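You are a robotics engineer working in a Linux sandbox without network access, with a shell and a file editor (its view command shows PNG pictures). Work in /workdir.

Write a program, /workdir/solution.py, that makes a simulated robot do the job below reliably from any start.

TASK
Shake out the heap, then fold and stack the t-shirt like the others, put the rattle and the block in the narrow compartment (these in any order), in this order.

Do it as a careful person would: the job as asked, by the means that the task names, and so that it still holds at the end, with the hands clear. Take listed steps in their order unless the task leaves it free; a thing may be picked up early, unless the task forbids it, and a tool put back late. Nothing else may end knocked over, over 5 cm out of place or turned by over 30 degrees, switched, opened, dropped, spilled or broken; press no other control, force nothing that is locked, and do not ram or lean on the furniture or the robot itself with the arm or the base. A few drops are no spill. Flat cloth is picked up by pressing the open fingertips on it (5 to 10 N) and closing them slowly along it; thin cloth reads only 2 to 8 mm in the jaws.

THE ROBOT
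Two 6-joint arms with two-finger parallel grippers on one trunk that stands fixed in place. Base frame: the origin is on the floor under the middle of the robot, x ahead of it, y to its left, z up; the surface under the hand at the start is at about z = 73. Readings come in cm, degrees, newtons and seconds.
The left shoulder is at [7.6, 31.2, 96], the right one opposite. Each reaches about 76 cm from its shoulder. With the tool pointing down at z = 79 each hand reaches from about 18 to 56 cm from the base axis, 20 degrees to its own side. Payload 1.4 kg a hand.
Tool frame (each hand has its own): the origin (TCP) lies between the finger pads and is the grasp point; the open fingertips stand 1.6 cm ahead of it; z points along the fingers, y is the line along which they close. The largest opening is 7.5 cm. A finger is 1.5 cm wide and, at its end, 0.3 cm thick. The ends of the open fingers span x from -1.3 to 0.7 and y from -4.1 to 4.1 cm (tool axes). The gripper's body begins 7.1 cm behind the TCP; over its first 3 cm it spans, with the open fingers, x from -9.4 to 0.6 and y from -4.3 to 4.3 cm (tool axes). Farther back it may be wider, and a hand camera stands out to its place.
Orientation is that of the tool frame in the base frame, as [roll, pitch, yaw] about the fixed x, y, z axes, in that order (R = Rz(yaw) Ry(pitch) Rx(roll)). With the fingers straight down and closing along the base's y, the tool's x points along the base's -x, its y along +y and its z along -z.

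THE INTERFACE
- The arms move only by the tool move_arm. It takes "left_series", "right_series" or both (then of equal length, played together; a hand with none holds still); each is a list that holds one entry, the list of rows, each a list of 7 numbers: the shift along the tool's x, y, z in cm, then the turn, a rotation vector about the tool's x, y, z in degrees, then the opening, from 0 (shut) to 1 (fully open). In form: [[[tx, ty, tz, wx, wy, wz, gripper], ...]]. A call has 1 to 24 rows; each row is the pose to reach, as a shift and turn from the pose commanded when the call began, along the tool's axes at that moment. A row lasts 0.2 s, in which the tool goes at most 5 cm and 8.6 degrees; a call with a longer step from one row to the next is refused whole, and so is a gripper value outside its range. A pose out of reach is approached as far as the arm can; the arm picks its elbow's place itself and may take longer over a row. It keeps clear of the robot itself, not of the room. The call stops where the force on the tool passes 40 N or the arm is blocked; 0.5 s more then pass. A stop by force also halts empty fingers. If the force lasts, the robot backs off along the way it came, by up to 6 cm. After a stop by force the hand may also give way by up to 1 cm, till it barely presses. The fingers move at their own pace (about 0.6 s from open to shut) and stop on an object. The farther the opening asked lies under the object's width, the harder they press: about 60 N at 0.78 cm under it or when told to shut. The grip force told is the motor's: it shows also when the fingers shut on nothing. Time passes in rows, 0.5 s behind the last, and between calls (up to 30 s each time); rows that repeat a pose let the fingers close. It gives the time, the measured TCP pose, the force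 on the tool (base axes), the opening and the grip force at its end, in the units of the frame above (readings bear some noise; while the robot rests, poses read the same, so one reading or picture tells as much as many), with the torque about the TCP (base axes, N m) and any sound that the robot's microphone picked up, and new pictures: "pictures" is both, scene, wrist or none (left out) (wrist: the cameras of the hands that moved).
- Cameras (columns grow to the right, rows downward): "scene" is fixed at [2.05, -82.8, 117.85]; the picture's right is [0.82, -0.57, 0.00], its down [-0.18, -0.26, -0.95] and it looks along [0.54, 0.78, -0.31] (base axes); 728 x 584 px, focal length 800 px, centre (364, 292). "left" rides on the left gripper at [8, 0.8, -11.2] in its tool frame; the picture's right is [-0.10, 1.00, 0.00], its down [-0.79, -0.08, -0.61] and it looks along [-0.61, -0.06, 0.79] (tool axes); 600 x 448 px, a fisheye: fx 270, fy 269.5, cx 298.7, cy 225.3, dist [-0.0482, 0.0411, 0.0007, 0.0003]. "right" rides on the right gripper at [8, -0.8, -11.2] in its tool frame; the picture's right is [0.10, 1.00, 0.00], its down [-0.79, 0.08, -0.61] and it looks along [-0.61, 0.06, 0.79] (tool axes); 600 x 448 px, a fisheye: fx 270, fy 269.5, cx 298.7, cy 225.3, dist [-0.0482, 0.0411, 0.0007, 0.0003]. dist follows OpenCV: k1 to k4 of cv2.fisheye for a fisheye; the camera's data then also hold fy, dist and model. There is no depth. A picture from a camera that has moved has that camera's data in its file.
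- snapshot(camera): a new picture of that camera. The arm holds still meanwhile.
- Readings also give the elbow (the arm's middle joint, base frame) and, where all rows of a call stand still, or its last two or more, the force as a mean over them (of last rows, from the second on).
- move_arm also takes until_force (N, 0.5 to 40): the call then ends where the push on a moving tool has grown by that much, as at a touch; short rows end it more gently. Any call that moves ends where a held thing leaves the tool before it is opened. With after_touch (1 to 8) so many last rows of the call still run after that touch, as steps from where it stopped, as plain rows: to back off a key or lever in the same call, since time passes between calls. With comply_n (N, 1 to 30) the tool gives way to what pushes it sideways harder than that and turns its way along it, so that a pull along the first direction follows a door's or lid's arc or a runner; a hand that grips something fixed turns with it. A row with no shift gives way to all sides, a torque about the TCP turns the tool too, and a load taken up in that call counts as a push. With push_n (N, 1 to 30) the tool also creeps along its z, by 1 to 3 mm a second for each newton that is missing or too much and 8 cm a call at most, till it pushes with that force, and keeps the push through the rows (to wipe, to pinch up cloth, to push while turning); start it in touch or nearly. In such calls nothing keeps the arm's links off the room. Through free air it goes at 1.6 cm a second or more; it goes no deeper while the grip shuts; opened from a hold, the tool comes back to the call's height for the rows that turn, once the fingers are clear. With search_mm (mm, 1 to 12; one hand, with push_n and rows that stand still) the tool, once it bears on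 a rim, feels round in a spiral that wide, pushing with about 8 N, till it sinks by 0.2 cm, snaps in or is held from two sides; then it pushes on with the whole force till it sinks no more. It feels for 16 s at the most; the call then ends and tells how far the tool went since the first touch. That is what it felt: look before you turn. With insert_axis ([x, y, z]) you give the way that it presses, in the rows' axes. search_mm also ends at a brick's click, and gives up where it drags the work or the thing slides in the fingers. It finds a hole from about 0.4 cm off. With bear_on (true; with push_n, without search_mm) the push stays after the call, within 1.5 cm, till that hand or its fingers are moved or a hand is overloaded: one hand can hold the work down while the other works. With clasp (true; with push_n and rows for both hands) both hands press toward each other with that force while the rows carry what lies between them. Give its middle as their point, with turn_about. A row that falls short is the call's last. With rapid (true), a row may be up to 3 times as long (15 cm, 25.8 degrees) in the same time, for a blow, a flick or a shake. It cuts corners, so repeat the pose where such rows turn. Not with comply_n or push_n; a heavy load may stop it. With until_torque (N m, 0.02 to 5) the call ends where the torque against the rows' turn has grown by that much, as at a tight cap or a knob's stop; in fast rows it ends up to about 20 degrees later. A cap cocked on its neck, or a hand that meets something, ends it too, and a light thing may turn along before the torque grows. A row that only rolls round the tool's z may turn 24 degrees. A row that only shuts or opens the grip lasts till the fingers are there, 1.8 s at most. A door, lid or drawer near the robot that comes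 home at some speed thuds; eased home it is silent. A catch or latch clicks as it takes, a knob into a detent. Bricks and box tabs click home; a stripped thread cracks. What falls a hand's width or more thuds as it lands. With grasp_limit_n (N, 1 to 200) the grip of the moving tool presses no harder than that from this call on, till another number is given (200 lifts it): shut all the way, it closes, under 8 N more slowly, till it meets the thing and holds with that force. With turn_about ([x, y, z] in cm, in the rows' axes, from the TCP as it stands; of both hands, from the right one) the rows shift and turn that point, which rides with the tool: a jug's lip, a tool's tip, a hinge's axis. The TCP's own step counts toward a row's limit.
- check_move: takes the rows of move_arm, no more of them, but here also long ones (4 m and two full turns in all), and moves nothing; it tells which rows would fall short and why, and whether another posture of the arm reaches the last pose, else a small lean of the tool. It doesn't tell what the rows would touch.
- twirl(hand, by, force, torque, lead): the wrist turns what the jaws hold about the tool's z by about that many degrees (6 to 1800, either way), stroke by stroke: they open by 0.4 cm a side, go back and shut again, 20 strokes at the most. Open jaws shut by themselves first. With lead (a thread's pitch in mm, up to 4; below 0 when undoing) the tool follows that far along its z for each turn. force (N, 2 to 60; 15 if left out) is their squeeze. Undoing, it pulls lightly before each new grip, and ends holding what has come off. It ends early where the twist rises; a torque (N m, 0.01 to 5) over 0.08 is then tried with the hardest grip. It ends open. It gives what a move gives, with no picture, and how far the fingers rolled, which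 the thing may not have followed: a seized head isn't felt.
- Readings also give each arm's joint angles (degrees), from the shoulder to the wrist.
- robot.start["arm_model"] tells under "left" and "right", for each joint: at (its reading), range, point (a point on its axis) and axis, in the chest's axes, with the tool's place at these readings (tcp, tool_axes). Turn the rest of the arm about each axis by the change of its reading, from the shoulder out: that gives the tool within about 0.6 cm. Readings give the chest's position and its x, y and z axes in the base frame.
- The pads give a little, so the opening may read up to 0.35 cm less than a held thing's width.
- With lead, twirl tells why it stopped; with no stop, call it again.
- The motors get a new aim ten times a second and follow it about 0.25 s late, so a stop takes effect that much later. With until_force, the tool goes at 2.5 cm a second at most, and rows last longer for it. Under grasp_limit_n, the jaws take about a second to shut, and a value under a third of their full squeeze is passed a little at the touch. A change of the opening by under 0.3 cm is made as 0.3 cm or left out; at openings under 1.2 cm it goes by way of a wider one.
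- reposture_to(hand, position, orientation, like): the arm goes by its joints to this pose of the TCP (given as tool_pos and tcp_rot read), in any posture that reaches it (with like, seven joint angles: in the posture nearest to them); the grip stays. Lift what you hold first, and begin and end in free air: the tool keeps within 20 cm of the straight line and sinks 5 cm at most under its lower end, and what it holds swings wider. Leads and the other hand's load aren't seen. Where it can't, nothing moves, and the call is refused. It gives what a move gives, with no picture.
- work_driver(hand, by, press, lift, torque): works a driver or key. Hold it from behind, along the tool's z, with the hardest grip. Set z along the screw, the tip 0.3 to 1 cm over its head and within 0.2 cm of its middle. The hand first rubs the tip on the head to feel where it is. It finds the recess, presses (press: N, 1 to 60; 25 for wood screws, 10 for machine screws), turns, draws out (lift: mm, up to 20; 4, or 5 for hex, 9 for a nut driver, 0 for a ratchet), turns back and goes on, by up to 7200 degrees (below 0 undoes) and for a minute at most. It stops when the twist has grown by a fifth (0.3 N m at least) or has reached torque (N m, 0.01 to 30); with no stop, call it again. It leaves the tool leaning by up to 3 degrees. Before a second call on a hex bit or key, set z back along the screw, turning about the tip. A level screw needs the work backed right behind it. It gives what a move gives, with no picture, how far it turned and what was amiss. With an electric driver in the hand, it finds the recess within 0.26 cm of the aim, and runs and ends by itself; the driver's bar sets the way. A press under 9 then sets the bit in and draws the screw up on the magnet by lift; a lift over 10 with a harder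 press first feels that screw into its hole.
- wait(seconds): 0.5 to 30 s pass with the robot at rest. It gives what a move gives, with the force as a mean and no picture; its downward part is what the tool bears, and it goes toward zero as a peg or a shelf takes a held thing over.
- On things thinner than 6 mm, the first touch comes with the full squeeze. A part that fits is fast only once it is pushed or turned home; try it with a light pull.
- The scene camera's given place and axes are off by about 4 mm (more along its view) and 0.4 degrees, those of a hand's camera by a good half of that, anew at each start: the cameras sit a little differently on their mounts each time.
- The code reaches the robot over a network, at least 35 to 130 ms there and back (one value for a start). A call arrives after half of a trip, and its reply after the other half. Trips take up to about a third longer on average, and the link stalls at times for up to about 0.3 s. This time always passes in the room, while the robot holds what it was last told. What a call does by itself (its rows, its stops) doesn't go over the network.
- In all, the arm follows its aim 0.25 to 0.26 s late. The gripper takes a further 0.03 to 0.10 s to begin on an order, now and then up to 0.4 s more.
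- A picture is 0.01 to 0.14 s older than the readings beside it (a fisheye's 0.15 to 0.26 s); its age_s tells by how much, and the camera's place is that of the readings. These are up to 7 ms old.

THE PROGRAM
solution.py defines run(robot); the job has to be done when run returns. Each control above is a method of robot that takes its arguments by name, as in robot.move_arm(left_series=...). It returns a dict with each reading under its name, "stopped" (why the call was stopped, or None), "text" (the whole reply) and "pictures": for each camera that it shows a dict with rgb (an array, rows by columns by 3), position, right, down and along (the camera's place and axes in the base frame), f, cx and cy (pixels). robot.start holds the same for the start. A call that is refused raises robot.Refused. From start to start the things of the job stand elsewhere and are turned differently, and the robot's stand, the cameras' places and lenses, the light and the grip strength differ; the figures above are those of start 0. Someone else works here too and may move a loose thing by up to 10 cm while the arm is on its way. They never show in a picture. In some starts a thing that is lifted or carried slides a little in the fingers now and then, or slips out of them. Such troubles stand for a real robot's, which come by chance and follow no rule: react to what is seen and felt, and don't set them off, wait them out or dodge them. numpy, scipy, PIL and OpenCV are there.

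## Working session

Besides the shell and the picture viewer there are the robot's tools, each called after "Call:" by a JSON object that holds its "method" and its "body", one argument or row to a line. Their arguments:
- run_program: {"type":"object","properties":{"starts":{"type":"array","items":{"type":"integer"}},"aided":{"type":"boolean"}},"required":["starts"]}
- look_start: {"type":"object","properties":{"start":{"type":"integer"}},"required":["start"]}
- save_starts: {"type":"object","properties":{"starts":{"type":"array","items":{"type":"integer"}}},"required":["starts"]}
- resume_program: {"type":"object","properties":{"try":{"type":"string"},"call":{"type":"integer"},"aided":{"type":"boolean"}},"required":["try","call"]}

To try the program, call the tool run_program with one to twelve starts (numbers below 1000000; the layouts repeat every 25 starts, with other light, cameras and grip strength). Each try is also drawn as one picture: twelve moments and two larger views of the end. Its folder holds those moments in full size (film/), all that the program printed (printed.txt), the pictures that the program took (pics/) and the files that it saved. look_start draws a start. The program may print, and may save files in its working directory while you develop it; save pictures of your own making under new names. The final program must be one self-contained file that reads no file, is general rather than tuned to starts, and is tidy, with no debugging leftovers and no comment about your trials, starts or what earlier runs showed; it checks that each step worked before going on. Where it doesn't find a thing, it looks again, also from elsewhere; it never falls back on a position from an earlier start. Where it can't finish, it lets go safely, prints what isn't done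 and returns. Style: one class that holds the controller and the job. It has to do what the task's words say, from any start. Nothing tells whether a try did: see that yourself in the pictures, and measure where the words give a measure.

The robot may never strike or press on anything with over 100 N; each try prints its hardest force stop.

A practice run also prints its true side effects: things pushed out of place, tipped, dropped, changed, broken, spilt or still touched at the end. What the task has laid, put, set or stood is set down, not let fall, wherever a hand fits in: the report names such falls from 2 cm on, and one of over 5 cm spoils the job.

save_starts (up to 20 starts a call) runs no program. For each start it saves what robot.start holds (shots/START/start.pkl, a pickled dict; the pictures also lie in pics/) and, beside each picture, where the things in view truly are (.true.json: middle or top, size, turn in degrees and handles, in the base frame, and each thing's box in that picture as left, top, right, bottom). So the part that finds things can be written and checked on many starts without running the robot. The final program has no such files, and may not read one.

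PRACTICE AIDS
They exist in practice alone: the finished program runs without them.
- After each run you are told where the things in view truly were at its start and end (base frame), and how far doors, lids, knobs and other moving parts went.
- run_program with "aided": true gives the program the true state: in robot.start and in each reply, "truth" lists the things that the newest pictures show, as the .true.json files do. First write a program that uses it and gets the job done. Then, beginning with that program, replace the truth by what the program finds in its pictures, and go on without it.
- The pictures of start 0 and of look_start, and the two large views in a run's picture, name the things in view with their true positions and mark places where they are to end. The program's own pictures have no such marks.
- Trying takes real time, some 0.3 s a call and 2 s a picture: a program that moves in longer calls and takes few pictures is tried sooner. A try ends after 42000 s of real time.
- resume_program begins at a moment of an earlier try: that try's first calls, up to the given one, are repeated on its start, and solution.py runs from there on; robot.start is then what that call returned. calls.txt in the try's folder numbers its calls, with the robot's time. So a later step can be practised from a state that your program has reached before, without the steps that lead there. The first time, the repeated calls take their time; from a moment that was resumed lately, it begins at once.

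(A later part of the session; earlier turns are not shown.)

```bash
cd /workdir/dev; sed -n 1,420p s/p3.py
```

```text
    # ---- Planning ----

    @staticmethod
    def spare_reach(hand, points, closing=None, limit=74.0):
        """How much farther or nearer points could lie: for carrying, or for a pinch that closes along a direction."""
        out = at(points - ROOT[hand], 0)
        if closing is not None:
            limit = 52 + 15.5 * np.minimum(np.abs((unit(out) * left_of(closing)).sum(-1)) + 0.2, 1)
        return np.min([limit - length(out), length(out) - 19, outside(points, *BEAM_OUTLINE) - 7], 0)

    def plan_tray(self, bundle):
        """Where the tray has to stand for both hands to reach its pile, and how strained that is."""
        shifts = np.stack(combinations(np.arange(-24, 45, 1.5), np.arange(-24, 49, 1.5), [0]), 1)
        tray = self.tray[0] + shifts, toward(max(azimuth(self.tray[1]), min(azimuth(bundle[1]) - 45, -10)))
        rim = corners(*tray, TRAY_SIZE)
        margins = [self.spare_reach(hand, spot(tray, -6.2 * SIDE[hand], PILE_IN_TRAY + ahead), limit=limit)
                   for hand in HANDS for ahead, limit in ((11.5, 74.5), (-5, 72))]
        margins += [58 - length(spot(tray, TOY_IN_COMPARTMENT["rattle"], COMPARTMENT_IN_TRAY) - ROOT["right"]),
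                    outside(spot(tray, 0, PILE_IN_TRAY), *BEAM_OUTLINE) - 14,
                    5 - outside(rim, *self.table, TABLE_SIZE).max(0), self.from_wall(rim).min(0),
                    outside(rim, *bundle, PILE_SIZE).min(0) - 2.5,
                    outside(corners(*bundle, PILE_SIZE)[:, None], *tray, TRAY_SIZE).min(0) - 2.5]
        cost = strain(margins) + 0.01 * length(shifts)
        return cost.min(), (tray[0][cost.argmin()], tray[1])

    def plan_shirt(self):
        """Where to lay the shirt: the middle of its hem and the direction of its collar."""
        right, ahead, angle = combinations(np.arange(-36, 25, 1.5), np.arange(-8, 7, 1.0), range(110, 261, 5))
        along = toward(angle)
        shirt = spot(self.table, right, ahead, 0) - 19 * along, along
        edge = spot(shirt, *SHIRT.T[..., None])
        margins = [1.5 - outside(edge, *self.table, TABLE_SIZE).max(0), self.from_wall(edge).min(0) - 2.5,
                   self.from_wall(spot(shirt, 0, -4)) - 2,
                   -outside(spot(shirt, 0, 39), *self.table, TABLE_SIZE),
                   outside(edge, *BEAM_OUTLINE).min(0) - 3,
                   self.spare_reach("left", spot(shirt, 3, 6), limit=70),
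                   self.spare_reach("right", spot(shirt, 16, 30), limit=71),
                   (220 - angle + azimuth(spot(shirt, -6, 18) - ROOT["right"])) / 4]
        for hand in HANDS:
            side = SIDE[hand]
            cuff = 23 * side - 1.6
            margins += [self.spare_reach(hand, spot(shirt, cuff, -1), limit=78),
                        self.from_wall(spot(shirt, cuff, -1)),
                        self.spare_reach(hand, spot(shirt, cuff, 25), limit=70),
                        self.spare_reach(hand, spot(shirt, 6 * side, 3.3), limit=70.5)]
            margins += [self.spare_reach(hand, spot(shirt, 6 * side, y), along) for y in (18, 36)]
            margins += [np.max([self.spare_reach(either, spot(shirt, x * side, y), left_of(along)) for either in HANDS], 0)
                        for x, y in ((21, 27), (14, 4.5))]
        moving_tray = np.minimum(strain([outside(edge, *self.tray, TRAY_SIZE).min(0) - 4]), 1)
        cost = strain(margins) + moving_tray + 0.004 * np.abs(angle - 180)
        best = np.argsort(cost)[:60]
        cost = cost[best] + [self.plan_tray((shirt[0][i] + 9.5 * along[i], along[i]))[0] for i in best]
        return shirt[0][best[cost.argmin()]], along[best[cost.argmin()]]

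    def plan_aside(self, shirt):
        """The nearest place along the table at which the tray leaves the fingers room around the shirt."""
        tray = self.tray[0] - np.outer([0, *range(5, 26)], left_of(self.table[1])), self.tray[1]
        gap = outside(spot(shirt, *SHIRT.T[..., None]), *tray, TRAY_SIZE).min(0)
        enough = (gap > 8) | (gap[0] > 5) | (outside(tray[0], *self.table, TABLE_SIZE) > -14) | (gap == gap[-1])
        return tray[0][enough.argmax()], tray[1]

    # ---- The shirt ----

    def lower(self, goals):
        """Come down on the table from above, till the fingertips press with a few newtons."""
        rows = {}
        for hand, (tip, _) in goals.items():
            out = at(tip - ROOT[hand], 0)
            beyond = min(2.7, 0.047 * length(out)) * (UP + 0.6 * unit(out))
            tips = at(tip, TABLE_Z + 0.2) + np.r_[np.outer([4, 1.8, 0.9, 0.4, 0], UP), -np.outer([0.25, 0.7, 1], beyond)]
            readings = self.room(hand, tips, np.array([self.pose(hand)[1]] * len(tips)))[0]
            rows[hand] = [(ROOT[hand] + tip, rot) for tip, rot in map(forward, readings)]
        self.send(rows)
        for hand in goals:
            if self.reading[hand + "_force"][2] > 22:
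                self.send({hand: [rows[hand][-3]]})

    def pinch_poses(self, grips, opening, lean):
        """Poses for grips, and their cost. A grip is (point of the inner fingertip, way inward, closing azimuth, slack)."""
        outward = {hand: -grip[1] * opening * JAWS / 2 for hand, grip in grips.items()}
        rots, cost = self.choose({hand: self.level(at(point, TABLE_Z + 0.2), closing, slack, lean, outward[hand])
                                  for hand, (point, _, closing, slack) in grips.items()})
        return {hand: (grips[hand][0] + rot[:, 1] * (rot[:, 1] @ outward[hand]), rot) for hand, rot in rots.items()}, cost

    def pinch(self, grips, opening, lean, least=0.14):
        """Pinch cloth, and again farther in where the jaws hold less than they should. Returns the hands' poses."""
        goals, cost = self.pinch_poses(grips, opening, lean)
        if cost > NO_ROOM:
            raise RuntimeError("the shirt is out of reach")
        self.opening.update(dict.fromkeys(grips, opening))
        self.reach({hand: (at(tip, TABLE_Z + 7.5), rot) for hand, (tip, rot) in goals.items()})
        empty = list(grips)
        for again in range(3):
            if again:
                self.opening.update(dict.fromkeys(empty, opening))
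                goals.update({hand: (goals[hand][0] + 0.8 * grips[hand][1], goals[hand][1]) for hand in empty})
                self.trace([{hand: (at(goals[hand][0], TABLE_Z + 5), goals[hand][1]) for hand in empty}])
            self.lower({hand: goals[hand] for hand in empty})
            self.jaws(empty, 0.0)
            empty = [hand for hand in grips if self.width(hand) < least - 0.03 * again]
            if not empty:
                return {hand: (at(tip, TABLE_Z + 0.5), rot) for hand, (tip, rot) in goals.items()}
        raise RuntimeError("the cloth could not be pinched")

    def shake(self, hands, swing):
        self.send({hand: [(self.aim[hand][0] + k * swing, self.aim[hand][1]) for k in (1, -1, 1, -1, 0)]
                   for hand in hands}, rapid=True)

    def release(self, ways, opening):
        """Open the jaws and draw each hand out of the cloth, along its way as far as it can, and then up."""
        self.jaws(ways, opening)
        try:
            self.trace([{hand: (self.pose(hand)[0] + way + unit(way) * more + rise * UP, self.pose(hand)[1])
                         for hand, way in ways.items()} for more, rise in ((0, 0.8), (2, 3.5), (2, 10))], 3)
        except RuntimeError:
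            self.shift(ways, 10 * UP - sum(ways.values()) / len(ways))
        self.shake_off(ways)

    def shake_off(self, hands):
        """Make sure that no cloth clings to the raised fingers."""
        for _ in range(4):
            self.jaws(hands, 0.0)
            hands = [hand for hand in hands if self.width(hand) > 0.05]
            if not hands:
                return
            self.jaws(hands, 0.75)
            self.shake(hands, 6 * UP)
        raise RuntimeError("the cloth clings to a finger")

    def turn_over(self, held, targets, height, tilt):
        """Carry pinched cloth in an arc to its targets, or else back. Returns the direction in which it went."""
        way = unit(at(sum(targets[hand] - held[hand][0] for hand in held), 0))
        try:
            self.trace([{hand: (tip + (targets[hand] - tip) * (1 - np.cos(t)) / 2 + height * np.sin(t) * UP,
                                about(left_of(way) * tilt * t / np.pi) @ rot) for hand, (tip, rot) in held.items()}
                        for t in np.linspace(0, np.pi, 9)[1:]], 2.8)
        except RuntimeError:
            if max(length(self.measured(hand) - targets[hand]) for hand in held) > 3:
                self.trace([{hand: (tip + rise * UP, rot) for hand, (tip, rot) in held.items()} for rise in (4, 1)], 2.8)
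                raise
        return way

    def heap_grips(self):
        """Grips on the two tips that stick out farthest from the heap toward either hand."""
        cloth = self.see_cloth(ring(at(self.heap, 75), 16), 74)
        angles = np.arange(-60, 61, 2)
        ways = toward(azimuth(self.table[1]) + 108 + angles)
        way = ways[np.argmax(np.ptp(cloth @ ways.T, axis=0) - (angles / 35) ** 2)]
        left, right = farthest(cloth, way), farthest(cloth, -way)
        way = unit(left - right)
        cuff = cloth[length(cloth - left - 1.7 * left_of(way)) < 3].mean(0) - 0.5 * way
        inward = -toward(azimuth(way) + 22)
        return {"left": (cuff, inward, azimuth(inward), 90),
                "right": (right + 1.55 * way - 0.45 * left_of(way), 0 * way, azimuth(way) + 80, 45)}

    def pick_heap(self):
        """Take the heap by both sleeves, after passing the left one over if the left hand can't reach it."""
        for _ in range(3):
            grips = self.heap_grips()
            cuff, inward, _, _ = grips["left"]
            if length(cuff - ROOT["left"]) < 65:
                break
            tip, rot = self.pinch({"right": grips["left"]}, 0.45, 10)["right"]
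            pull = unit(unit(at(ROOT["left"] - cuff, 0)) - 0.5 * inward) * (length(cuff - ROOT["left"]) - 59)
            self.trace([{"right": (tip + pull * t + 1.2 * UP, rot)} for t in (0.2, 1)], 2.5)
            self.release({"right": 1.5 * unit(pull)}, 0.4)
            self.heap = self.heap + pull / 2
        held = self.pinch(grips, 0.55, 15, 0.17)
        self.heap = None
        return held

    def pick_sleeves(self, shirt):
        """Take a badly laid shirt by its outermost ends, to shake it out once more."""
        cloth, grips = self.see_shirt(shirt), {}
        for hand in HANDS:
            out = spot((0, shirt[1]), 0.97 * SIDE[hand], 0.26, 0)
            grips[hand] = cloth[length(cloth - farthest(cloth, out)) < 3.7].mean(0), -out, azimuth(out), 90
        return self.pinch(grips, 0.55, 15)

    def shake_out(self, held, shirt):
        """Hold the shirt up by its sleeves, shake it, and lay it down from the hem to the shoulders."""
        span, middle = held["left"][0] - held["right"][0], (held["left"][0] + held["right"][0]) / 2
        across = -left_of(shirt[1])
        swivel = wrap(azimuth(across) - azimuth(span))
        rots = {hand: tool(azimuth(rot[:, 1]) - 98 + swivel, 10) for hand, (_, rot) in held.items()}

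        def station(half, ahead, z, *more):
            tips = {hand: self.within_reach(hand, spot(shirt, half * SIDE[hand] - 1.6, ahead, z)) for hand in HANDS}
            best, _ = self.choose({hand: self.bent(hand, [tips[hand] + shift for shift in (0, *more)], rots[hand], across)
                                   for hand in HANDS})
            return {hand: (tips[hand], best[hand]) for hand in HANDS}

        rise = [{hand: (at(middle + (spot(shirt, 0, 21) - middle) * t, z)
                        + SIDE[hand] * max(half, length(span) / 2) * toward(azimuth(span) + swivel * t),
                        turn("z", swivel * t) @ held[hand][1]) for hand in HANDS}
                for t, z, half in ((0, 84, 0), (0.3, 97, 13.5), (0.7, 105, 16))]
        self.trace(rise + [station(max(19, length(span) / 2), 21, 109), station(23, 21, 109, 4 * shirt[1], -4 * shirt[1])])
        half = length(self.measured("left") - self.measured("right")) / 2
        self.shake(HANDS, 4 * shirt[1])
        self.trace([station(half, *place) for place in ((-3, 101), (1.5, 90.7), (15.5, 77), (24.5, 74))], 3.5)
        if min(map(self.width, HANDS)) < 0.05:
            raise RuntimeError("a sleeve slipped out of the fingers")
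        self.release({hand: 0.3 * SIDE[hand] * across for hand in HANDS}, 0.5)

    def see_shirt(self, shirt, z=73.5):
        return self.see_cloth(spot(shirt, *SHIRT.T), z)

    @staticmethod
    def align(cloth, shirt, body):
        """The shirt's frame, corrected by its hem and by the first cm of its sides."""
        for _ in range(2):
            x, y = within(shirt, cloth)
            hem = np.percentile(y[np.abs(x - np.median(x)) < 8], 0.7)
            levels = [level for level in range(3, body) if np.any(np.abs(y - hem - level) < 0.5)]
            middles = [np.percentile(x[np.abs(y - hem - level) < 0.5], [0, 100]).mean() for level in levels]
            slope = np.clip(np.polyfit(levels, middles, 1)[0], -0.12, 0.12)
            offset = np.median(middles - slope * np.array(levels))
            shirt = spot(shirt, offset, hem, 0), unit(shirt[1] - left_of(shirt[1]) * slope)
        return shirt

    def brush(self, shirt, strokes, deeper):
        """Hold the shirt down near its hem with the left hand, and sweep its flaps open with the right, just above it."""
        yaw, lean = combinations(range(-120, 121, 10), range(18, 47, 4))
        cost = 0.3 * np.abs(yaw) + np.abs(lean - 42)
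        points = {"left": spot(shirt, 3, 5.5, TABLE_Z + 0.2), "right": spot(shirt, *strokes[0].start, strokes[0].z)}
        rots, _ = self.choose({hand: ([point, point + 6 * UP], tool(azimuth(shirt[1]) + 100 * SIDE[hand] + yaw, lean), cost)
                               for hand, point in points.items()})
        self.opening = dict.fromkeys(HANDS, 0.0)
        self.reach({hand: (points[hand] + 6 * UP, rots[hand]) for hand in HANDS})
        self.lower({"left": (points["left"], rots["left"])})
        with suppress(RuntimeError):
            for stroke in strokes:
                stations = [{"right": (spot(shirt, *place, stroke.z - deeper + rise), rots["right"])}
                            for place, rises in ((stroke.start, (5, 0.8, 0)), (stroke.end, (0, 6))) for rise in rises]
                self.trace(stations[:2], 3.5)
                self.trace(stations[2:], 2.5)
        self.trace([{"right": (spot(shirt, *place, TABLE_Z + 8), rots["right"])} for place in (strokes[-1].end, (-8, 27))])
        self.shift(["left"], 9 * UP)

    def covers(self, cloth, shirt, places, slack=0.5):
        """Whether there is cloth at these places of the shirt's frame, as far as they lie on the table."""
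        points = spot(shirt, *np.transpose(places))
        return all(length(cloth - point).min() < slack for point in points[outside(points, *self.table, TABLE_SIZE) < -1])

    def smooth(self, shirt):
        """Stroke the laid shirt toward its collar and its sleeves till it lies open. Returns its frame."""
        cloth, strokes = self.see_shirt(shirt), STROKES[:3]
        if not self.covers(cloth, shirt, [(8, 8), (-8, 8), (8, 18), (-8, 18)]):
            raise RuntimeError("the shirt did not fall open")
        shirt = self.align(cloth, shirt, 15)
        for deeper, slack in ((0, 0.5), (0.15, 2), (0.25, 3.5)):
            self.brush(shirt, strokes, deeper)
            cloth = self.see_shirt(shirt)
            shirt = self.align(cloth, shirt, 19)
            if not self.covers(cloth, shirt, [(11, 3), (-11, 3), (11, 16), (-11, 16)]):
                break
            strokes = [stroke for stroke in STROKES if not self.covers(cloth, shirt, stroke.opens, slack)]
            if not strokes:
                return shirt
        raise RuntimeError("the shirt does not lie open")

    def spread(self, shirt):
        """Shake the shirt out and lay it flat. Returns its frame."""
        self.shake_out(self.pick_sleeves(shirt) if self.heap is None else self.pick_heap(), shirt)
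        return self.smooth(shirt)

    def fold_edge(self, point, inward, target, opening, height):
        """Fold an edge of the shirt over, with the hand that gets at it best."""
        grip = point, inward, azimuth(inward), 30
        hand = min(HANDS, key=lambda hand: self.pinch_poses({hand: grip}, opening, 10)[1] + abs(length(target - ROOT[hand]) - 40))
        way = self.turn_over(self.pinch({hand: grip}, opening, 10), {hand: target}, height, 48)
        self.release({hand: way * (1 + height / 6)}, 0.3)

    @staticmethod
    def face_collar(cloth, shirt):
        """The shirt's frame, turned toward the notch of its collar if the outline shows that."""
        x, y = within(shirt, cloth)
        places, span = np.arange(-4, 4.1, 0.25), np.arange(-6, 6.1, 0.25)
        top = np.array([[np.max(y[np.abs(x - place - step) < 0.2], initial=0) for step in span] for place in places])
        (slopes, _), misfit = np.polyfit(span, (top - np.interp(np.abs(span), *COLLAR_OUTLINE.T)).T, 1, full=True)[:2]
        best = misfit.argmin()
        offset = places[best] if misfit[best] < 0.08 * len(span) and abs(slopes[best]) < 0.25 else -1
        return shirt[0], unit(36 * shirt[1] - offset * left_of(shirt[1]))

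    def fold_sleeve(self, shirt, cloth, side):
        """Carry a sleeve across the chest, which folds that side of the shirt in."""
        out = spot((0, shirt[1]), 0.97 * side, -0.26, 0)
        chest = (np.abs(within(shirt, cloth)[1] - 27) < 2) & (outside(cloth, *self.table, TABLE_SIZE) < -1.5)
        point = farthest(cloth[chest], out, 2) - 2.6 * out
        x, y = within(shirt, point)
        crease, slant, z = (9.05, 1.5, 75.8) if side > 0 else (-8.85, 2.3, 75.2)
        self.fold_edge(point, -out, spot(shirt, 2 * crease - x, y + slant, z), 0.5, 0.7 * (abs(x) - 8))

    def fold_hem(self, strip, cloth, side):
        """Fold in a corner of the hem that has not come over with the sleeve."""
        x, y = within(strip, cloth)
        level, out = max(4.5, y[(y < 13) & (side * x > 8.3)].mean()), -side * left_of(strip[1])
        point = farthest(cloth[np.abs(y - level) < 0.7], out) - 3.2 * out
        travel = np.interp(np.max(side * x[y < 13]), [10.5, 11.7, 13.5], [4.4, 6, 6.8])
        self.fold_edge(point, -out, at(point - travel * out, 74.6), 0.7, 3.5)

    def fold_sides(self, shirt):
        """Fold in the sleeves, then the sides near the hem, till a straight strip is left. Returns its points."""
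        for step in range(8):
            cloth = self.see_shirt(shirt, 73.8)
            x, y = within(shirt, cloth)
            if np.ptp(y) < 31 or abs(y.min()) > 6:
                raise RuntimeError("the shirt is crumpled")
            chest = x[np.abs(y - 26) < 3]
            sleeves = [side for side in (-1, 1) if np.max(side * chest) > 14]
            widths = {side: np.percentile(side * (x[y < y.min() + 13] - chest.mean()), 99.7) for side in (1, -1)}
            wider, slack = max(widths, key=widths.get), 0.5 * max(0, step - 4)
            if sleeves:
                self.fold_sleeve(self.face_collar(cloth, shirt), cloth, sleeves[0])
            elif widths[wider] - slack > (9.8 if sum(widths.values()) > 19.2 else 11):
                self.fold_hem((spot(shirt, chest.mean(), y.min()), shirt[1]), cloth, wider)
            else:
                return cloth
        raise RuntimeError("the shirt's sides stick out")

    @staticmethod
    def axis(cloth, along):
        """The frame at the rear end of an oblong of cloth, and its length."""
        for _ in range(2):
            y = cloth @ along
            rear, front = cloth[y < y.min() + 7.5].mean(0), cloth[y > y.max() - 7.5].mean(0)
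            along = unit(front - rear)
        y = (cloth - rear) @ along
        return (rear + along * y.min(), along), np.ptp(y)

    def pinch_end(self, cloth, frame, inset, opening):
        """Pinch both corners at the rear end of an oblong; its left corner goes to the hand on that side."""
        x, y = within(frame, cloth)
        sides = np.percentile(x[np.abs(y - 6.5) < 0.5], [0, 100]) + [2.5, -2.5]
        points = [spot(frame, side, y[np.abs(x - side) < 0.5].min() + inset) for side in sides]
        points.sort(key=lambda point: -point[1])
        grips = {hand: (point, frame[1], azimuth(frame[1]), 30) for hand, point in zip(HANDS, points)}
        return self.pinch(grips, opening, 33, 0.19)

    def fold(self, shirt):
        """Fold the sides in and lay the shoulders over onto the hem, so that the collar shows. Returns the bundle's frame."""
        cloth = self.fold_sides(shirt)
        top, size = self.axis(cloth, -shirt[1])
        held = self.pinch_end(cloth, top, 3.8, 0.65)
        x, y = within(top, np.array([held[hand][0] for hand in HANDS]))
        targets = spot(top, 1.03 * x + 0.7, 15.1 + size / 2 - np.maximum(y - y.min() - 1.5, 0), 76.2)
        way = self.turn_over(held, dict(zip(HANDS, targets)), 11, 0)
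        self.release(dict.fromkeys(HANDS, 3.3 * way + 0.3 * UP), 0.4)
        return spot(top, 0, size - PILE_SIZE[0] / 2), top[1]

    def see_bundle(self, bundle, z):
        return self.see_cloth(at(corners(*bundle, PILE_SIZE + 6), z), z)

    def stack(self, bundle, pile):
        """Lift the bundle by the corners of its fold and lay it on the pile, collar first."""
        cloth = self.see_bundle(bundle, 74.5)
        fold, size = self.axis(cloth, bundle[1])
        if abs(size - PILE_SIZE[0]) > 6 or outside(cloth, *self.tray, TRAY_SIZE).min() < -2:
            raise RuntimeError("no folded shirt lies beside the tray")
        held = self.pinch_end(cloth, fold, 4.4, 0.9)
        hang, across = 15.5, left_of(pile[1])
        sides = {hand: within(fold, self.measured(hand))[0] for hand in HANDS}
        swivel = wrap(azimuth(pile[1]) - azimuth(fold[1]))
        lift = [{hand: (tip + fold[1] * hang * ahead + rise * UP, rot) for hand, (tip, rot) in held.items()}
                for ahead, rise in ((0.07, 0.42 * hang), (0.34, 0.82 * hang), (0.8, hang), (0.5, hang + 9.5))]
        lay = [{hand: self.within_reach(hand, spot(pile, sides[hand] - 0.2, 10.35 - hang * np.cos(t) + np.sin(t) ** 2,
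                                                   79 + 0.93 * hang * np.sin(t))) for hand in HANDS}
               for t in np.radians([85, 70, 50, 30, 15, 0])]
        rots, _ = self.choose({hand: self.bent(hand, [lay[-1][hand], lay[-3][hand]], turn("z", swivel) @ held[hand][1], across)
                               for hand in HANDS})
        start, end = spot(fold, 0, 1.2 + 0.5 * hang), spot(pile, 0, 12)
        carry = [{hand: (spot((start + (end - start) * t, toward(azimuth(fold[1]) + swivel * t)), sides[hand], 0, 83.6 + hang - t),
                         about(t * rotation_vector(rots[hand] @ rot.T)) @ rot) for hand, (_, rot) in held.items()}
                 for t in (0.33, 0.67, 1)]
        self.trace(lift + carry, 3)
        self.trace([{hand: (tips[hand], rots[hand]) for hand in HANDS} for tips in lay], 2.5)
        self.settle(lay[-1])
        self.release({hand: 0.6 * SIDE[hand] * across - 1.8 * pile[1] for hand in HANDS}, 0.45)
        self.stacked = True

    @staticmethod
    def pushes(cloth, edge, slack):
        """Start and end points for pushing in what sticks out ahead of an edge of the pile, given as a flat frame."""
        x, y = within(edge, cloth)
        beyond = {place: np.max(y[np.abs(x - place) < 2.6], initial=0) for place in (-7, -2.3, 2.3, 7)}
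        return [spot(edge, place, [out + 2, 0.3], PILE_Z - 0.6) for place, out in beyond.items() if out > 0.8 and y.max() > slack]

    def tuck(self, pushes):
        """Push an edge of the shirt in with the shut fingers of the hand that gets at it best."""
        yaw, lean = combinations(range(0, 360, 15), range(1, 46, 4))
        points = [*pushes[0], *pushes[-1], pushes[-1][0] + 7 * UP, pushes[0][0] + 7 * UP]
        choices = [self.choose({hand: (points, tool(yaw, lean), np.abs(lean - 13) + abs(length(points[0] - ROOT[hand]) - 40))})
                   for hand in HANDS]
        rots, cost = min(choices, key=lambda choice: choice[1])
        if cost < 200:
            [(hand, rot)] = rots.items()
            self.opening[hand] = 0.0
            self.reach({hand: (points[-1], rot)})
            way = [start + (end - start) * t + rise * UP for start, end in pushes
                   for t, rise in ((0, 3), (0, 0.6), (0, 0), (0.8, 0), (1, 0), (0.4, 0.3), (0.2, 3))]
            self.trace([{hand: (tip, rot)} for tip in way + [way[-1] + 4 * UP]], 1.5)

    def square_up(self, pile):
        """Push in the edges of the stacked shirt that stick out over those of the pile."""
        offset = pile[0] - self.tray[0]
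        for again in range(4):
            view = self.find_tray()
            pile = self.tray[0] + offset, pile[1]
            near = outside(GRID, *pile, PILE_SIZE) < 8
            cloth = GRID[morph(self.from_above(view, PILE_Z + 1.2, view.cloth)[0] & near, cv2.MORPH_OPEN, 1)]
            if len(cloth) < 100 * CELLS_PER_CM ** 2:
                raise RuntimeError("the shirt is not on the pile")
            edges = [(pile[0] + out * half, out)
                     for out, half in zip(toward(azimuth(pile[1]) + np.array([-90, 90, 0, 180])), PILE_SIZE[[1, 1, 0, 0]] / 2)]
            todo = [self.pushes(cloth, edge, 1.2 + 0.2 * again) for edge in edges]
            if again == 3 or not any(todo):
                break
            for pushes in filter(None, todo):
                with suppress(*self.troubles):
                    self.attempt(self.tuck, pushes, tries=1)
```

```bash
cd /workdir/dev; sed -n 421,900p s/p3.py
```

```text
        if max(abs(within(edge, cloth)[1].max()) for edge in edges) > 2.5:
            raise RuntimeError("the shirt's edges are off those of the pile")

    # ---- The tray ----

    def find_tray(self):
        """Look at the tray afresh. Returns the view of it."""
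        view = self.view_of(at(corners(*self.tray, TRAY_SIZE + 6), RIM_Z), ["right"])
        tray = self.see_tray([view]) or self.see_tray(self.survey())
        if tray is None:
            raise RuntimeError("the tray is not in view")
        self.tray = tray[0], tray[1] * np.sign(tray[1] @ self.tray[1])
        return view

    def clear_of_beam(self, tray, leeway, swivels=(0,)):
        """A place within leeway of the given one at which the stack stays best clear of the robot's beam."""
        radius, angle, swivel = combinations(np.linspace(0, leeway, 8), range(0, 360, 15), swivels)
        moved = tray[0] + radius[:, None] * toward(angle), toward(azimuth(tray[1]) + swivel)
        stack = perimeter(corners(spot(moved, 0, PILE_IN_TRAY), moved[1], PILE_SIZE), 40)
        shift = self.tray_shift(moved, tray)
        cost = (shift + shift ** 2 / (leeway + 1) + 1e4 * (shift > leeway + 0.01) + 0.15 * np.abs(swivel)
                + 3 * (np.maximum(1 - outside(stack, *BEAM_OUTLINE), 0) ** 2).sum(0)
                + 40 * np.maximum(1.2 - self.from_wall(corners(*moved, TRAY_SIZE)).min(0), 0))
        return moved[0][cost.argmin()], moved[1][cost.argmin()]

    @staticmethod
    def tray_shift(tray, other):
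        """How far the tray's middle, or the pile in it, lies from where it does at another place."""
        return np.maximum(*(length(spot(tray, 0, ahead) - spot(other, 0, ahead)) for ahead in (0, PILE_IN_TRAY)))

    def tray_path(self, start, goal):
        shift, swivel = goal[0] - start[0], wrap(azimuth(goal[1]) - azimuth(start[1]))
        return [self.clear_of_beam((start[0] + shift * t, toward(azimuth(start[1]) + swivel * t)),
                                   length(shift) * t * (1 - t) * 1.5) for t in np.linspace(0, 1, 6)]

    def slide_tray(self, goal):
        """Slide the tray by a side of its rim."""
        shift, swivel = goal[0] - self.tray[0], wrap(azimuth(goal[1]) - azimuth(self.tray[1]))
        path, options = self.tray_path(self.tray, goal), []
        for right, ahead in ((-12.1, 13.5), (12.1, 13.5), (-12.1, 4), (12.1, 4), (-12.1, -7), (12.1, -7)):
            tips = [spot(tray, right, ahead, 74.3) for tray in path]
            points, rots, cost = self.level(tips[0], azimuth(self.tray[1]) + 90, 0, 10)
            cost = cost + self.crowding("right", [tips[-1], tips[-1] + 7 * UP], turn("z", swivel) @ rots)
            rots, cost = self.choose({"right": (points, rots, cost)})
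            lever = abs((tips[0] - self.tray[0]) @ left_of(unit(shift)))
            cost += lever + (ahead < 9) * (15 + 100 * self.stacked) + 10 * (right > 0)
            if self.heap is not None:
                cost += 30 * max(0, 17 - length(tips[0] - self.heap))
            options.append((cost, tips, rots["right"]))
        cost, tips, rot = min(options, key=lambda option: option[0])
        if cost > NO_ROOM:
            raise RuntimeError("the tray is out of reach")
        self.opening["right"] = 0.42
        self.reach({"right": (tips[0] + 9 * UP, rot)})
        self.trace([{"right": (tips[0] + 3 * UP, rot)}], 3)
        self.settle({"right": tips[0] + 3 * UP})
        self.shift(["right"], -3 * UP, step=1.5)
        self.jaws(["right"], 0.0)
        if 0.3 < self.width("right") < 1.5:
            self.tray = None
            try:
                self.trace([{"right": (tip, turn("z", swivel * t) @ rot)} for tip, t in zip(tips[1:], np.arange(1, 6) / 5)], 2)
                self.settle({"right": at(tips[-1], self.measured("right")[2])})
            finally:
                self.tray = goal[0] + at(self.measured("right") - tips[-1], 0), goal[1]
        self.jaws(["right"], 0.33)
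        self.shift(["right"], 9 * UP)

    def bring_tray(self, goal, tolerance):
        """Slide the tray till it is seen to stand at the goal. Returns the last view of it."""
        for slides in range(5):
            if slides:
                self.slide_tray(goal)
            view = self.find_tray()
            if max(length(self.tray[0] - goal[0]), 15 * length(self.tray[1] - goal[1])) < tolerance * (1 + slides / 5):
                return view
        raise RuntimeError("the tray did not get to its place")

    # ---- The toys ----

    def toy_grips(self, name, hand):
        """Fingertip points, rotations and costs of the ways in which a hand can take a toy."""
        middle, along = self.toys[name]
        sides, rolls = ((0, 180), (-20, 0, 20)) if name == "rattle" else ((0, 90, 180, 270), (0,))
        side, off, lean, roll = combinations(sides, range(-40, 41, 10), range(-20, 65, 7), rolls)
        yaw = azimuth(along) + side + off
        rots = about(toward(yaw) * roll[:, None]) @ tool(yaw, lean)
        spans = rots[:, :, 1] * TOY_OPENING[name] * JAWS / 2
        tips = at(middle + 1.2 * rots[:, :, 2], np.maximum(middle[2] - 1.25, TABLE_Z + 0.15 + np.abs(spans[:, 2:])))
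        cost = (0.5 * np.abs(lean - 10) + off ** 2 / 20 + np.abs(roll)
                + self.crowding(hand, [tips, hover(tips, rots), tips + 8 * UP], rots))
        fingers = middle + np.array([spans, -spans])
        cost += 60 * np.maximum(1.5 - np.abs(outside(fingers, *self.tray, TRAY_SIZE)).min(0), 0)
        for other in self.toys.keys() - {name}:
            cost += 60 * np.maximum(2 - outside(fingers, *self.toys[other], TOY_SIZE[other]).min(0), 0)
        return tips, rots, cost

    def easiest(self, names):
        return min(names, key=lambda name: min(self.toy_grips(name, hand)[2].min() for hand in HANDS))

    def plan_carry(self, name, hand, places):
        """The best way for a hand to take a toy to one of the places (point, azimuths or None, cost)."""
        tips, rots, cost = self.toy_grips(name, hand)
        best, plans = np.argsort(cost)[:60], []
        for place, angles, extra in places:
            grip, angle, roll = combinations(best, range(0, 360, 20) if angles is None else angles,
                                             (-20, -10, 0, 10, 20) if name == "rattle" else (0,))
            held_along = azimuth(rots[grip][:, :, 1]) - 90
            turns = about(toward(angle) * roll[:, None]) @ turn("z", angle - held_along)
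            down, there = place + turns @ (tips[grip] - self.toys[name][0])[..., None] @ [1], turns @ rots[grip]
            total = (cost[grip] + extra + np.abs(roll) + 100 * np.abs(there[:, 2, 1]) ** 2
                     + self.crowding(hand, [down, down + 10 * UP], there))
            i = total.argmin()
            plans.append((total[i], hand, (tips[grip[i]], rots[grip[i]]), (down[i], there[i]), (place, toward(angle[i]))))
        return min(plans, key=lambda plan: plan[0])

    def search_toys(self, names):
        """Look over the table, stretch by stretch and from other places, till these toys are found."""
        for right in (-13, 13, -40, 40):
            if not set(names) <= self.toys.keys():
                self.toys.update(self.see_toys(self.view_of(ring(spot(self.table, right, 0), 22)), None))
        for sweep in (0, 1):
            if not set(names) <= self.toys.keys():
                self.note_toys(self.survey(sweep))

    def find_toy(self, name):
        """Look for a toy where it was last known to be, and then everywhere."""
        last = self.toys.pop(name, None)
        if last is not None:
            self.toys.update(self.see_toys(self.view_of(ring(last[0], 17)), None))
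        self.search_toys([name])
        if name not in self.toys:
            raise RuntimeError(f"the {name} was not found")

    def carry_toy(self, name, places):
        """Pick a toy up and set it down at one of the places."""
        for _ in range(5):
            cost, hand, (tip, rot), _, _ = min((self.plan_carry(name, hand, places) for hand in HANDS), key=lambda plan: plan[0])
            if cost > NO_ROOM:
                raise RuntimeError(f"the {name} is out of reach")
            self.opening[hand] = 1.0
            self.reach({hand: (hover(tip, rot), rot)})
            seen = self.see_toys(self.look([hand])[0], None).get(name)
            if seen is None or length(seen[0] - self.toys[name][0]) > 3:
                self.find_toy(name)
                continue
            self.toys[name] = seen
            cost, _, (tip, rot), (down, there), result = self.plan_carry(name, hand, places)
            if cost < NO_ROOM and self.take_toy(name, hand, tip, rot):
                break
            self.find_toy(name)
        else:
            raise RuntimeError(f"the {name} could not be picked up")
        self.travel({hand: (at(down, max(81, self.ground(down, 12) + 5)), there)}, 81.5)
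        self.toys[name] = result
        self.set_down(hand, down, there)

    def set_down(self, hand, tip, rot):
        """Lower a held toy in small steps till it bears the hand, and let it go."""
        self.trace([{hand: (tip + 4.5 * UP, rot)}], 3)
        self.settle({hand: tip + 4.5 * UP})
        free = max(0, self.measured(hand)[2] - self.pose(hand)[0][2])
        for drop in (2.7, 0.6, 0.6, 0.5, 0.4):
            self.shift([hand], -drop * UP, step=1.0)
            if self.measured(hand)[2] - self.pose(hand)[0][2] > free + 0.75:
                break
        self.jaws([hand], min(1.0, (self.width(hand) + 1.6) / JAWS))
        self.shift([hand], 2 * UP - 2 * rot[:, 2], 12 * UP - 2 * rot[:, 2], step=3)

    def take_toy(self, name, hand, tip, rot):
        """Grip a toy and lift it. Returns whether it is held."""
        self.opening[hand] = TOY_OPENING[name]
        near = (tip + hover(tip, rot)) / 2
        self.trace([{hand: (hover(tip, rot), rot)}, {hand: (near, rot)}])
        self.settle({hand: near})
        self.shift([hand], tip - near, step=1.0)
        if self.measured(hand)[2] < tip[2] + 2:
            self.jaws([hand], 0.0)
        held = self.opening[hand] == 0 and 0.7 < self.width(hand) < 4.4
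        if not held:
            self.jaws([hand], TOY_OPENING[name])
        self.shift([hand], 8 * UP, step=2)
        return held and self.width(hand) > 0.7

    def free_places(self, name, taken, wanted):
        """Places for a toy on the bare table, away from its edges and the taken rectangles, and near a point."""
        right, ahead = combinations(range(-52, 53, 2), range(-19, 18, 2))
        points = spot(self.table, right, ahead, MIDDLE_Z[name])
        taken = taken + [(*toy, TOY_SIZE[other]) for other, toy in self.toys.items() if other != name]
        gap = np.min([outside(points, *area) for area in taken + [(*self.tray, TRAY_SIZE), BEAM_OUTLINE]], 0)
        brink = np.minimum(TABLE_SIZE[1] / 2 - np.abs(right), TABLE_SIZE[0] / 2 + ahead)
        places = []
        for hand in HANDS:
            cost = (15 * np.maximum(TOY_SIZE[name][0] / 2 + 5 - gap, 0) + 0.3 * length(points - wanted)
                    + 3 * np.maximum(np.abs(length(points - ROOT[hand]) - 38) - 12, 0) + 0.4 * np.maximum(16 - brink, 0) ** 2)
            places += [(points[i], None, cost[i]) for i in np.argsort(cost)[:12:4]]
        return places

    def make_room(self, shirt):
        """Set aside the toys that lie where the shirt or the tray will be, and the tray if it is in the way."""
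        aside, near = self.plan_aside(shirt), self.plan_tray((spot(shirt, 0, 9.5), shirt[1]))[1]
        taken = [(spot(shirt, 0, 10), shirt[1], (20, 32)), (spot(shirt, 0, 28), shirt[1], (22, 48)),
                 (self.heap, self.table[1], (22, 24))]
        taken += [(*tray, TRAY_SIZE) for tray in self.tray_path(aside, near)]
        self.search_toys(TOYS)
        names = [name for name, toy in self.toys.items()
                 if min(outside(corners(*toy, TOY_SIZE[name]), *area).min() for area in taken) < 3]
        while names:
            name = self.easiest(names)
            self.carry_toy(name, self.free_places(name, taken, self.toys[name][0]))
            names.remove(name)
        if length(aside[0] - self.tray[0]) > 3:
            self.bring_tray(aside, 2)

    def packed(self, name):
        compartment = spot(self.tray, 0, COMPARTMENT_IN_TRAY), self.tray[1], (7.7, 23.4)
        ends = TOY_SIZE[name][:2] - 3.5
        return name in self.toys and outside(corners(*self.toys[name], ends), *compartment).max() < -0.5

    def pack_toy(self, name):
        """Put a toy into the compartment, by way of the table between the arms if no hand reaches both."""
        for _ in range(2):
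            angles = azimuth(self.tray[1]) + np.array([90, -90] if name == "rattle" else [-30, -15, 0, 15, 30, 165, 180, 195])
            places = [(spot(self.tray, TOY_IN_COMPARTMENT[name], COMPARTMENT_IN_TRAY, MIDDLE_Z[name] + 0.6), angles, 0)]
            if min(self.plan_carry(name, hand, places)[0] for hand in HANDS) < 130:
                break
            self.carry_toy(name, self.free_places(name, [], ROOT["right"] + 38 * toward(40)))
        self.carry_toy(name, places)
        self.toys.update(self.see_toys(self.find_tray(), None))

    def pack_toys(self):
        self.search_toys(TOYS)
        for _ in TOYS:
            loose = [name for name in self.toys if not self.packed(name)]
            if loose:
                self.pack_toy(self.easiest(loose))
        for name in TOYS:
            if not self.packed(name):
                raise RuntimeError(f"the {name} is not in the compartment")

    # ---- The job ----

    def let_go(self):
        """Set down whatever the hands hold, open them and raise them."""
        holding = {hand: self.pose(hand) for hand in HANDS if self.opening[hand] == 0 and self.width(hand) > 0.04}
        if holding:
            with suppress(*self.troubles):
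                self.trace([{hand: (at(tip, min(tip[2], self.ground(tip, 2) + 1.5)), rot)
                             for hand, (tip, rot) in holding.items()}], 2.5)
        for hand in holding:
            with suppress(*self.troubles):
                self.jaws([hand], min(1.0, (self.width(hand) + 2.5) / JAWS))
        for hand in HANDS:
            with suppress(*self.troubles):
                self.shift([hand], max(0, 82 - self.pose(hand)[0][2]) * UP, step=2.5)
            with suppress(*self.troubles):
                self.ease(hand)
        with suppress(*self.troubles):
            self.shift(HANDS, 7 * UP)

    def attempt(self, step, *arguments, tries=4):
        """Do a step; where it fails, let go and begin it anew."""
        for left in reversed(range(tries)):
            try:
                return step(*arguments)
            except self.troubles as trouble:
                print(f"{step.__name__}: {trouble}")
                self.let_go()
                if not left:
                    raise

    def stack_shirt(self):
        shirt = self.plan_shirt()
        self.attempt(self.make_room, shirt)
        bundle = self.attempt(self.fold, self.attempt(self.spread, shirt, tries=3), tries=3)
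        pile = self.see_pile(self.attempt(self.bring_tray, self.plan_tray(bundle)[1], 2))
        self.attempt(self.stack, bundle, pile, tries=3)
        self.attempt(self.square_up, pile, tries=2)

    def fill_compartment(self):
        self.attempt(self.find_tray, tries=2)
        self.attempt(self.pack_toys, tries=6)

    def return_tray(self):
        goal = self.clear_of_beam(self.home, 3.3, range(-21, 22, 3))
        self.attempt(self.bring_tray, goal, min(1.3, 4 - self.tray_shift(goal, self.home)), tries=2)

    def work(self):
        """Do the job part by part, and tell what is left undone."""
        try:
            self.attempt(self.take_stock, tries=2)
        except self.troubles as trouble:
            print(f"Not done: the whole job ({trouble}).")
            return
        for part, what in ((self.stack_shirt, "folding and stacking the shirt neatly"),
                           (self.fill_compartment, "putting the toys in the compartment"),
                           (self.return_tray, "putting the tray back")):
            try:
                part()
            except self.troubles as trouble:
                print(f"Not done: {what} ({trouble}).")
                self.let_go()


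def run(robot):
    GiftPacker(robot).work()
```

```bash
cd /workdir/dev; cat lg.py; cat wrap.py; cat ed.py; cat build.sh; ls ../runs | tail -14; cat t22.py
```

```text
import sys,pickle,glob,os
exec(compile(''.join(open(f'/workdir/dev/s/p{i}.py').read() for i in (1,2,3)),'sol','exec'))
np.set_printoptions(precision=1,suppress=True,linewidth=220,legacy='1.25')
def starts(run,arg='all'): return [p.split('start')[1] for p in sorted(glob.glob(f'/workdir/runs/{run}_start*'),key=lambda p:int(p.split('start')[1].split('_')[0])%25)] if arg=='all' else arg.split(',')
class Log:
    def __init__(s,run,start):
        s.E=[];f=open(f'/workdir/runs/{run}_start{start}/log2.pkl','rb');s.name=start
        try:
            while 1: s.E.append(pickle.load(f))
        except Exception: pass
        s.M={e['n']:e for e in s.E if e['kind']=='move'};s.g=GiftPacker(SimpleNamespace(start=s.E[0]['r'],Refused=KeyError))
    def at(s,n):
        e=s.M[n];g=s.g;g.__dict__.update({k:(dict(v) if isinstance(v,dict) else v) for k,v in e['state'].items()});g.reading=e['r'];g.aim=dict(s.M.get(n+1,e)['aim']);return g
    def pic(s,n,c): p=s.M[n]['r']['pictures'][c];return dict(p,rgb=cv2.imdecode(p['rgb'],1))
    def hands(s,n): return [h for h in HANDS if h+'_series' in s.M[n]['kw']]
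    def view(s,n,h=None): h=h or s.hands(n)[0];return s.at(n).interpret(h,s.pic(n,h))
    def find(s,*words): return [n for n,e in s.M.items() if all(any(x in e['stage'] for x in w.split('|')) for w in words)]
    def truth(s,n,name):
        for k in list(range(n,0,-1))+list(range(n,len(s.M))):
            T=[t for t in s.M[k]['r'].get('truth') or [] if name in t['name']]
            if T: return max(T,key=lambda t:t.get('centre',[0,0,0])[2])
    def rec(s,kind): return [e for e in s.E if e['kind']==kind]
    def top(s,n,frame,z,half,W,h=None):
        h=h or s.hands(n)[0];g=s.at(n);p=s.pic(n,h);eye,ax=g.camera(SimpleNamespace(hand=h,joints=g.joints(h,True)));u=(np.arange(W)-W/2)*2*half/W
        im=cv2.remap(p['rgb'],to_pixels(p,(spot(frame,u[None],-u[:,None],z)-eye)@ax.T),None,cv2.INTER_CUBIC).astype(float)
        im=np.clip(im*150/max(30,np.median(im)),0,255).astype(np.uint8);cv2.putText(im,f'{s.name}:{n}{h[0]}',(2,14),0,.5,(255,0,0),1)
        return im,lambda X:tuple(int(W/2+k*v*W/2/half) for k,v in zip((1,-1),within(frame,X)))
def sheet(rows):
    n=max(map(len,rows));z=0*next(r[0] for r in rows if r);cv2.imwrite('/tmp/v.png',np.vstack([np.hstack(r+[z]*(n-len(r))) for r in rows])[...,::-1])
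def grid(ims,c): sheet([ims[i:i+c] for i in range(0,len(ims),c)])


import os, pickle, sys, time, traceback
def _stage():
    f = sys._getframe(); n = []
    while f:
        if hasattr(GiftPacker, f.f_code.co_name) and not f.f_code.co_name.startswith("_"): n.append(f.f_code.co_name)
        f = f.f_back
    return [x for x in n[::-1] if x not in ("run", "send", "drive", "trace", "attempt", "work", "stack_shirt", "spread", "fill_compartment")]
class _Spy:
    def __init__(s, robot): s.robot = robot; s.start = robot.start; s.Refused = robot.Refused; s.file = open("log2.pkl", "wb"); s.n = 0; s.t0 = time.time()
    def put(s, **e): pickle.dump(dict(e, n=s.n, stage=_stage()), s.file); s.file.flush()
    def move_arm(s, **kw):
        st = _stage(); own = "pictures" in kw
        if not own and st:
            if st[-1] in ("shake_out", "shake", "stack", "turn_over"): kw["pictures"] = "both"
            elif st[-1] == "lower" or st[-2:] in (["pinch", "jaws"], ["take_toy", "jaws"], ["carry_toy", "jaws"], ["slide_tray", "jaws"]): kw["pictures"] = "wrist"
        r = s.robot.move_arm(**kw); s.n += 1; q = {k: v for k, v in r.items() if k != "text"}; g = s.g
        q["pictures"] = {c: dict(p, rgb=cv2.imencode(".png" if own else ".jpg", p["rgb"])[1]) for c, p in (r.get("pictures") or {}).items()}
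        s.put(kind="move", kw=kw, r=q, aim=dict(g.aim), wall=time.time() - s.t0, cpu=time.process_time(),
              state=dict(table=g.table, tray=g.tray, toys=dict(g.toys), joint_error=dict(g.joint_error), root=dict(g.root), stacked=g.stacked))
        return r
def _watch(name):
    f = getattr(GiftPacker, name); static = isinstance(GiftPacker.__dict__[name], staticmethod)
    def small(x):
        if isinstance(x, np.ndarray) and x.size > 200 or isinstance(x, SimpleNamespace): return None
        return [small(y) for y in x] if isinstance(x, (tuple, list)) else x
    def _w(self, *a, **k):
        out = f(*a, **k) if static else f(self, *a, **k)
        self.robot.put(kind=name, args=small(a), out=small(out)); return out
    _w.__name__ = name; setattr(GiftPacker, name, _w)
def run(robot):
    for n in "plan_shirt face_collar align axis pinch turn_over see_pile see_tray heap_grips take_toy stack slide_tray carry_toy".split():
        if hasattr(GiftPacker, n): _watch(n)
    spy = _Spy(robot); spy.put(kind="start", r=robot.start); g = spy.g = GiftPacker(spy)
    _variant(g, robot)
    try:
        g.work()
    except Exception:
        tb = traceback.format_exc(); spy.put(kind="error", text=tb); print("EXC", tb[-400:])
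import glob
def rep(a,b,n=1):
    hits=[f for f in sorted(glob.glob('/workdir/dev/s/p?.py')) if a in open(f).read()]
    assert hits and (n==0 or sum(open(f).read().count(a) for f in hits)==n),('no unique match',a[:70],hits)
    for f in hits: t=open(f).read().replace(a,b);open(f,'w').write(t)
def fn(name,new):
    import re
    for f in sorted(glob.glob('/workdir/dev/s/p?.py')):
        L=open(f).read().split('\n')
        for i,l in enumerate(L):
            m=re.match(r'( *)def %s\('%name,l)
            if m:
                j=i+1
                while j<len(L) and (not L[j].strip() or L[j].startswith(m[1]+' ')): j+=1
                while not L[j-1].strip(): j-=1
                if '@staticmethod' in L[i-1]: i-=1
                open(f,'w').write('\n'.join(L[:i]+(new.strip('\n').split('\n') if new else [])+L[j+(not new):]));return
    raise Exception('no fn '+name)
cd /workdir/dev; cat s/p1.py s/p2.py s/p3.py $@ > ../solution.py; python -m py_compile ../solution.py && wc -l ../solution.py
026_start81
026_start95
027_start101
027_start119
027_start177
027_start322
027_start57
027_start61
027_start68
027_start85
027_start88
027_start89
027_start98
027_start99
"""heap grips from the two cameras' calibration views against those used"""
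from lg import *
def grips(L,n,m):
    h=L.hands(n)[0];g=L.at(n);j=g.joints(h,True);pic=L.pic(n,h);g.__dict__.update(L.M[m]['state']);v=g.interpret(h,pic)
    g.view_of=lambda *a:v;g.heap=np.array([40,0,75.]);return g.heap_grips()
for run in sys.argv[1].split(','):
  for s in starts(run):
    L=Log(run,s);e=L.rec('heap_grips')[0];m=e['n'];u=lambda a:[n for n in a if n+1 not in a];ns=u(L.find('look','take_stock','view_of'))[1:]
    T=np.array(L.truth(m,'green')['own_corners']);way=unit(at(T[3]-T[2],0));o=f'{run} {s:>3}'
    for n in ns+[m]:
        try: G=grips(L,n,m)
        except RuntimeError: o+=' | none';continue
        o+=f" | {L.hands(n)[0][0]} R{np.array(within((T[2],way),G['right'][0]))} L{np.array(within((T[3],-way),G['left'][0]))}"
    k=[n for n in L.find('pick_heap','jaws') if L.M[n]['stage'][-2]=='pinch' and len(L.hands(n))==2][0];g=L.at(k)
    print(o,g.width('left'),g.width('right'),'q6 %.0f'%g.joints('right')[5],'xdot %.1f'%(g.pose('right')[1][:,0]@way))
```

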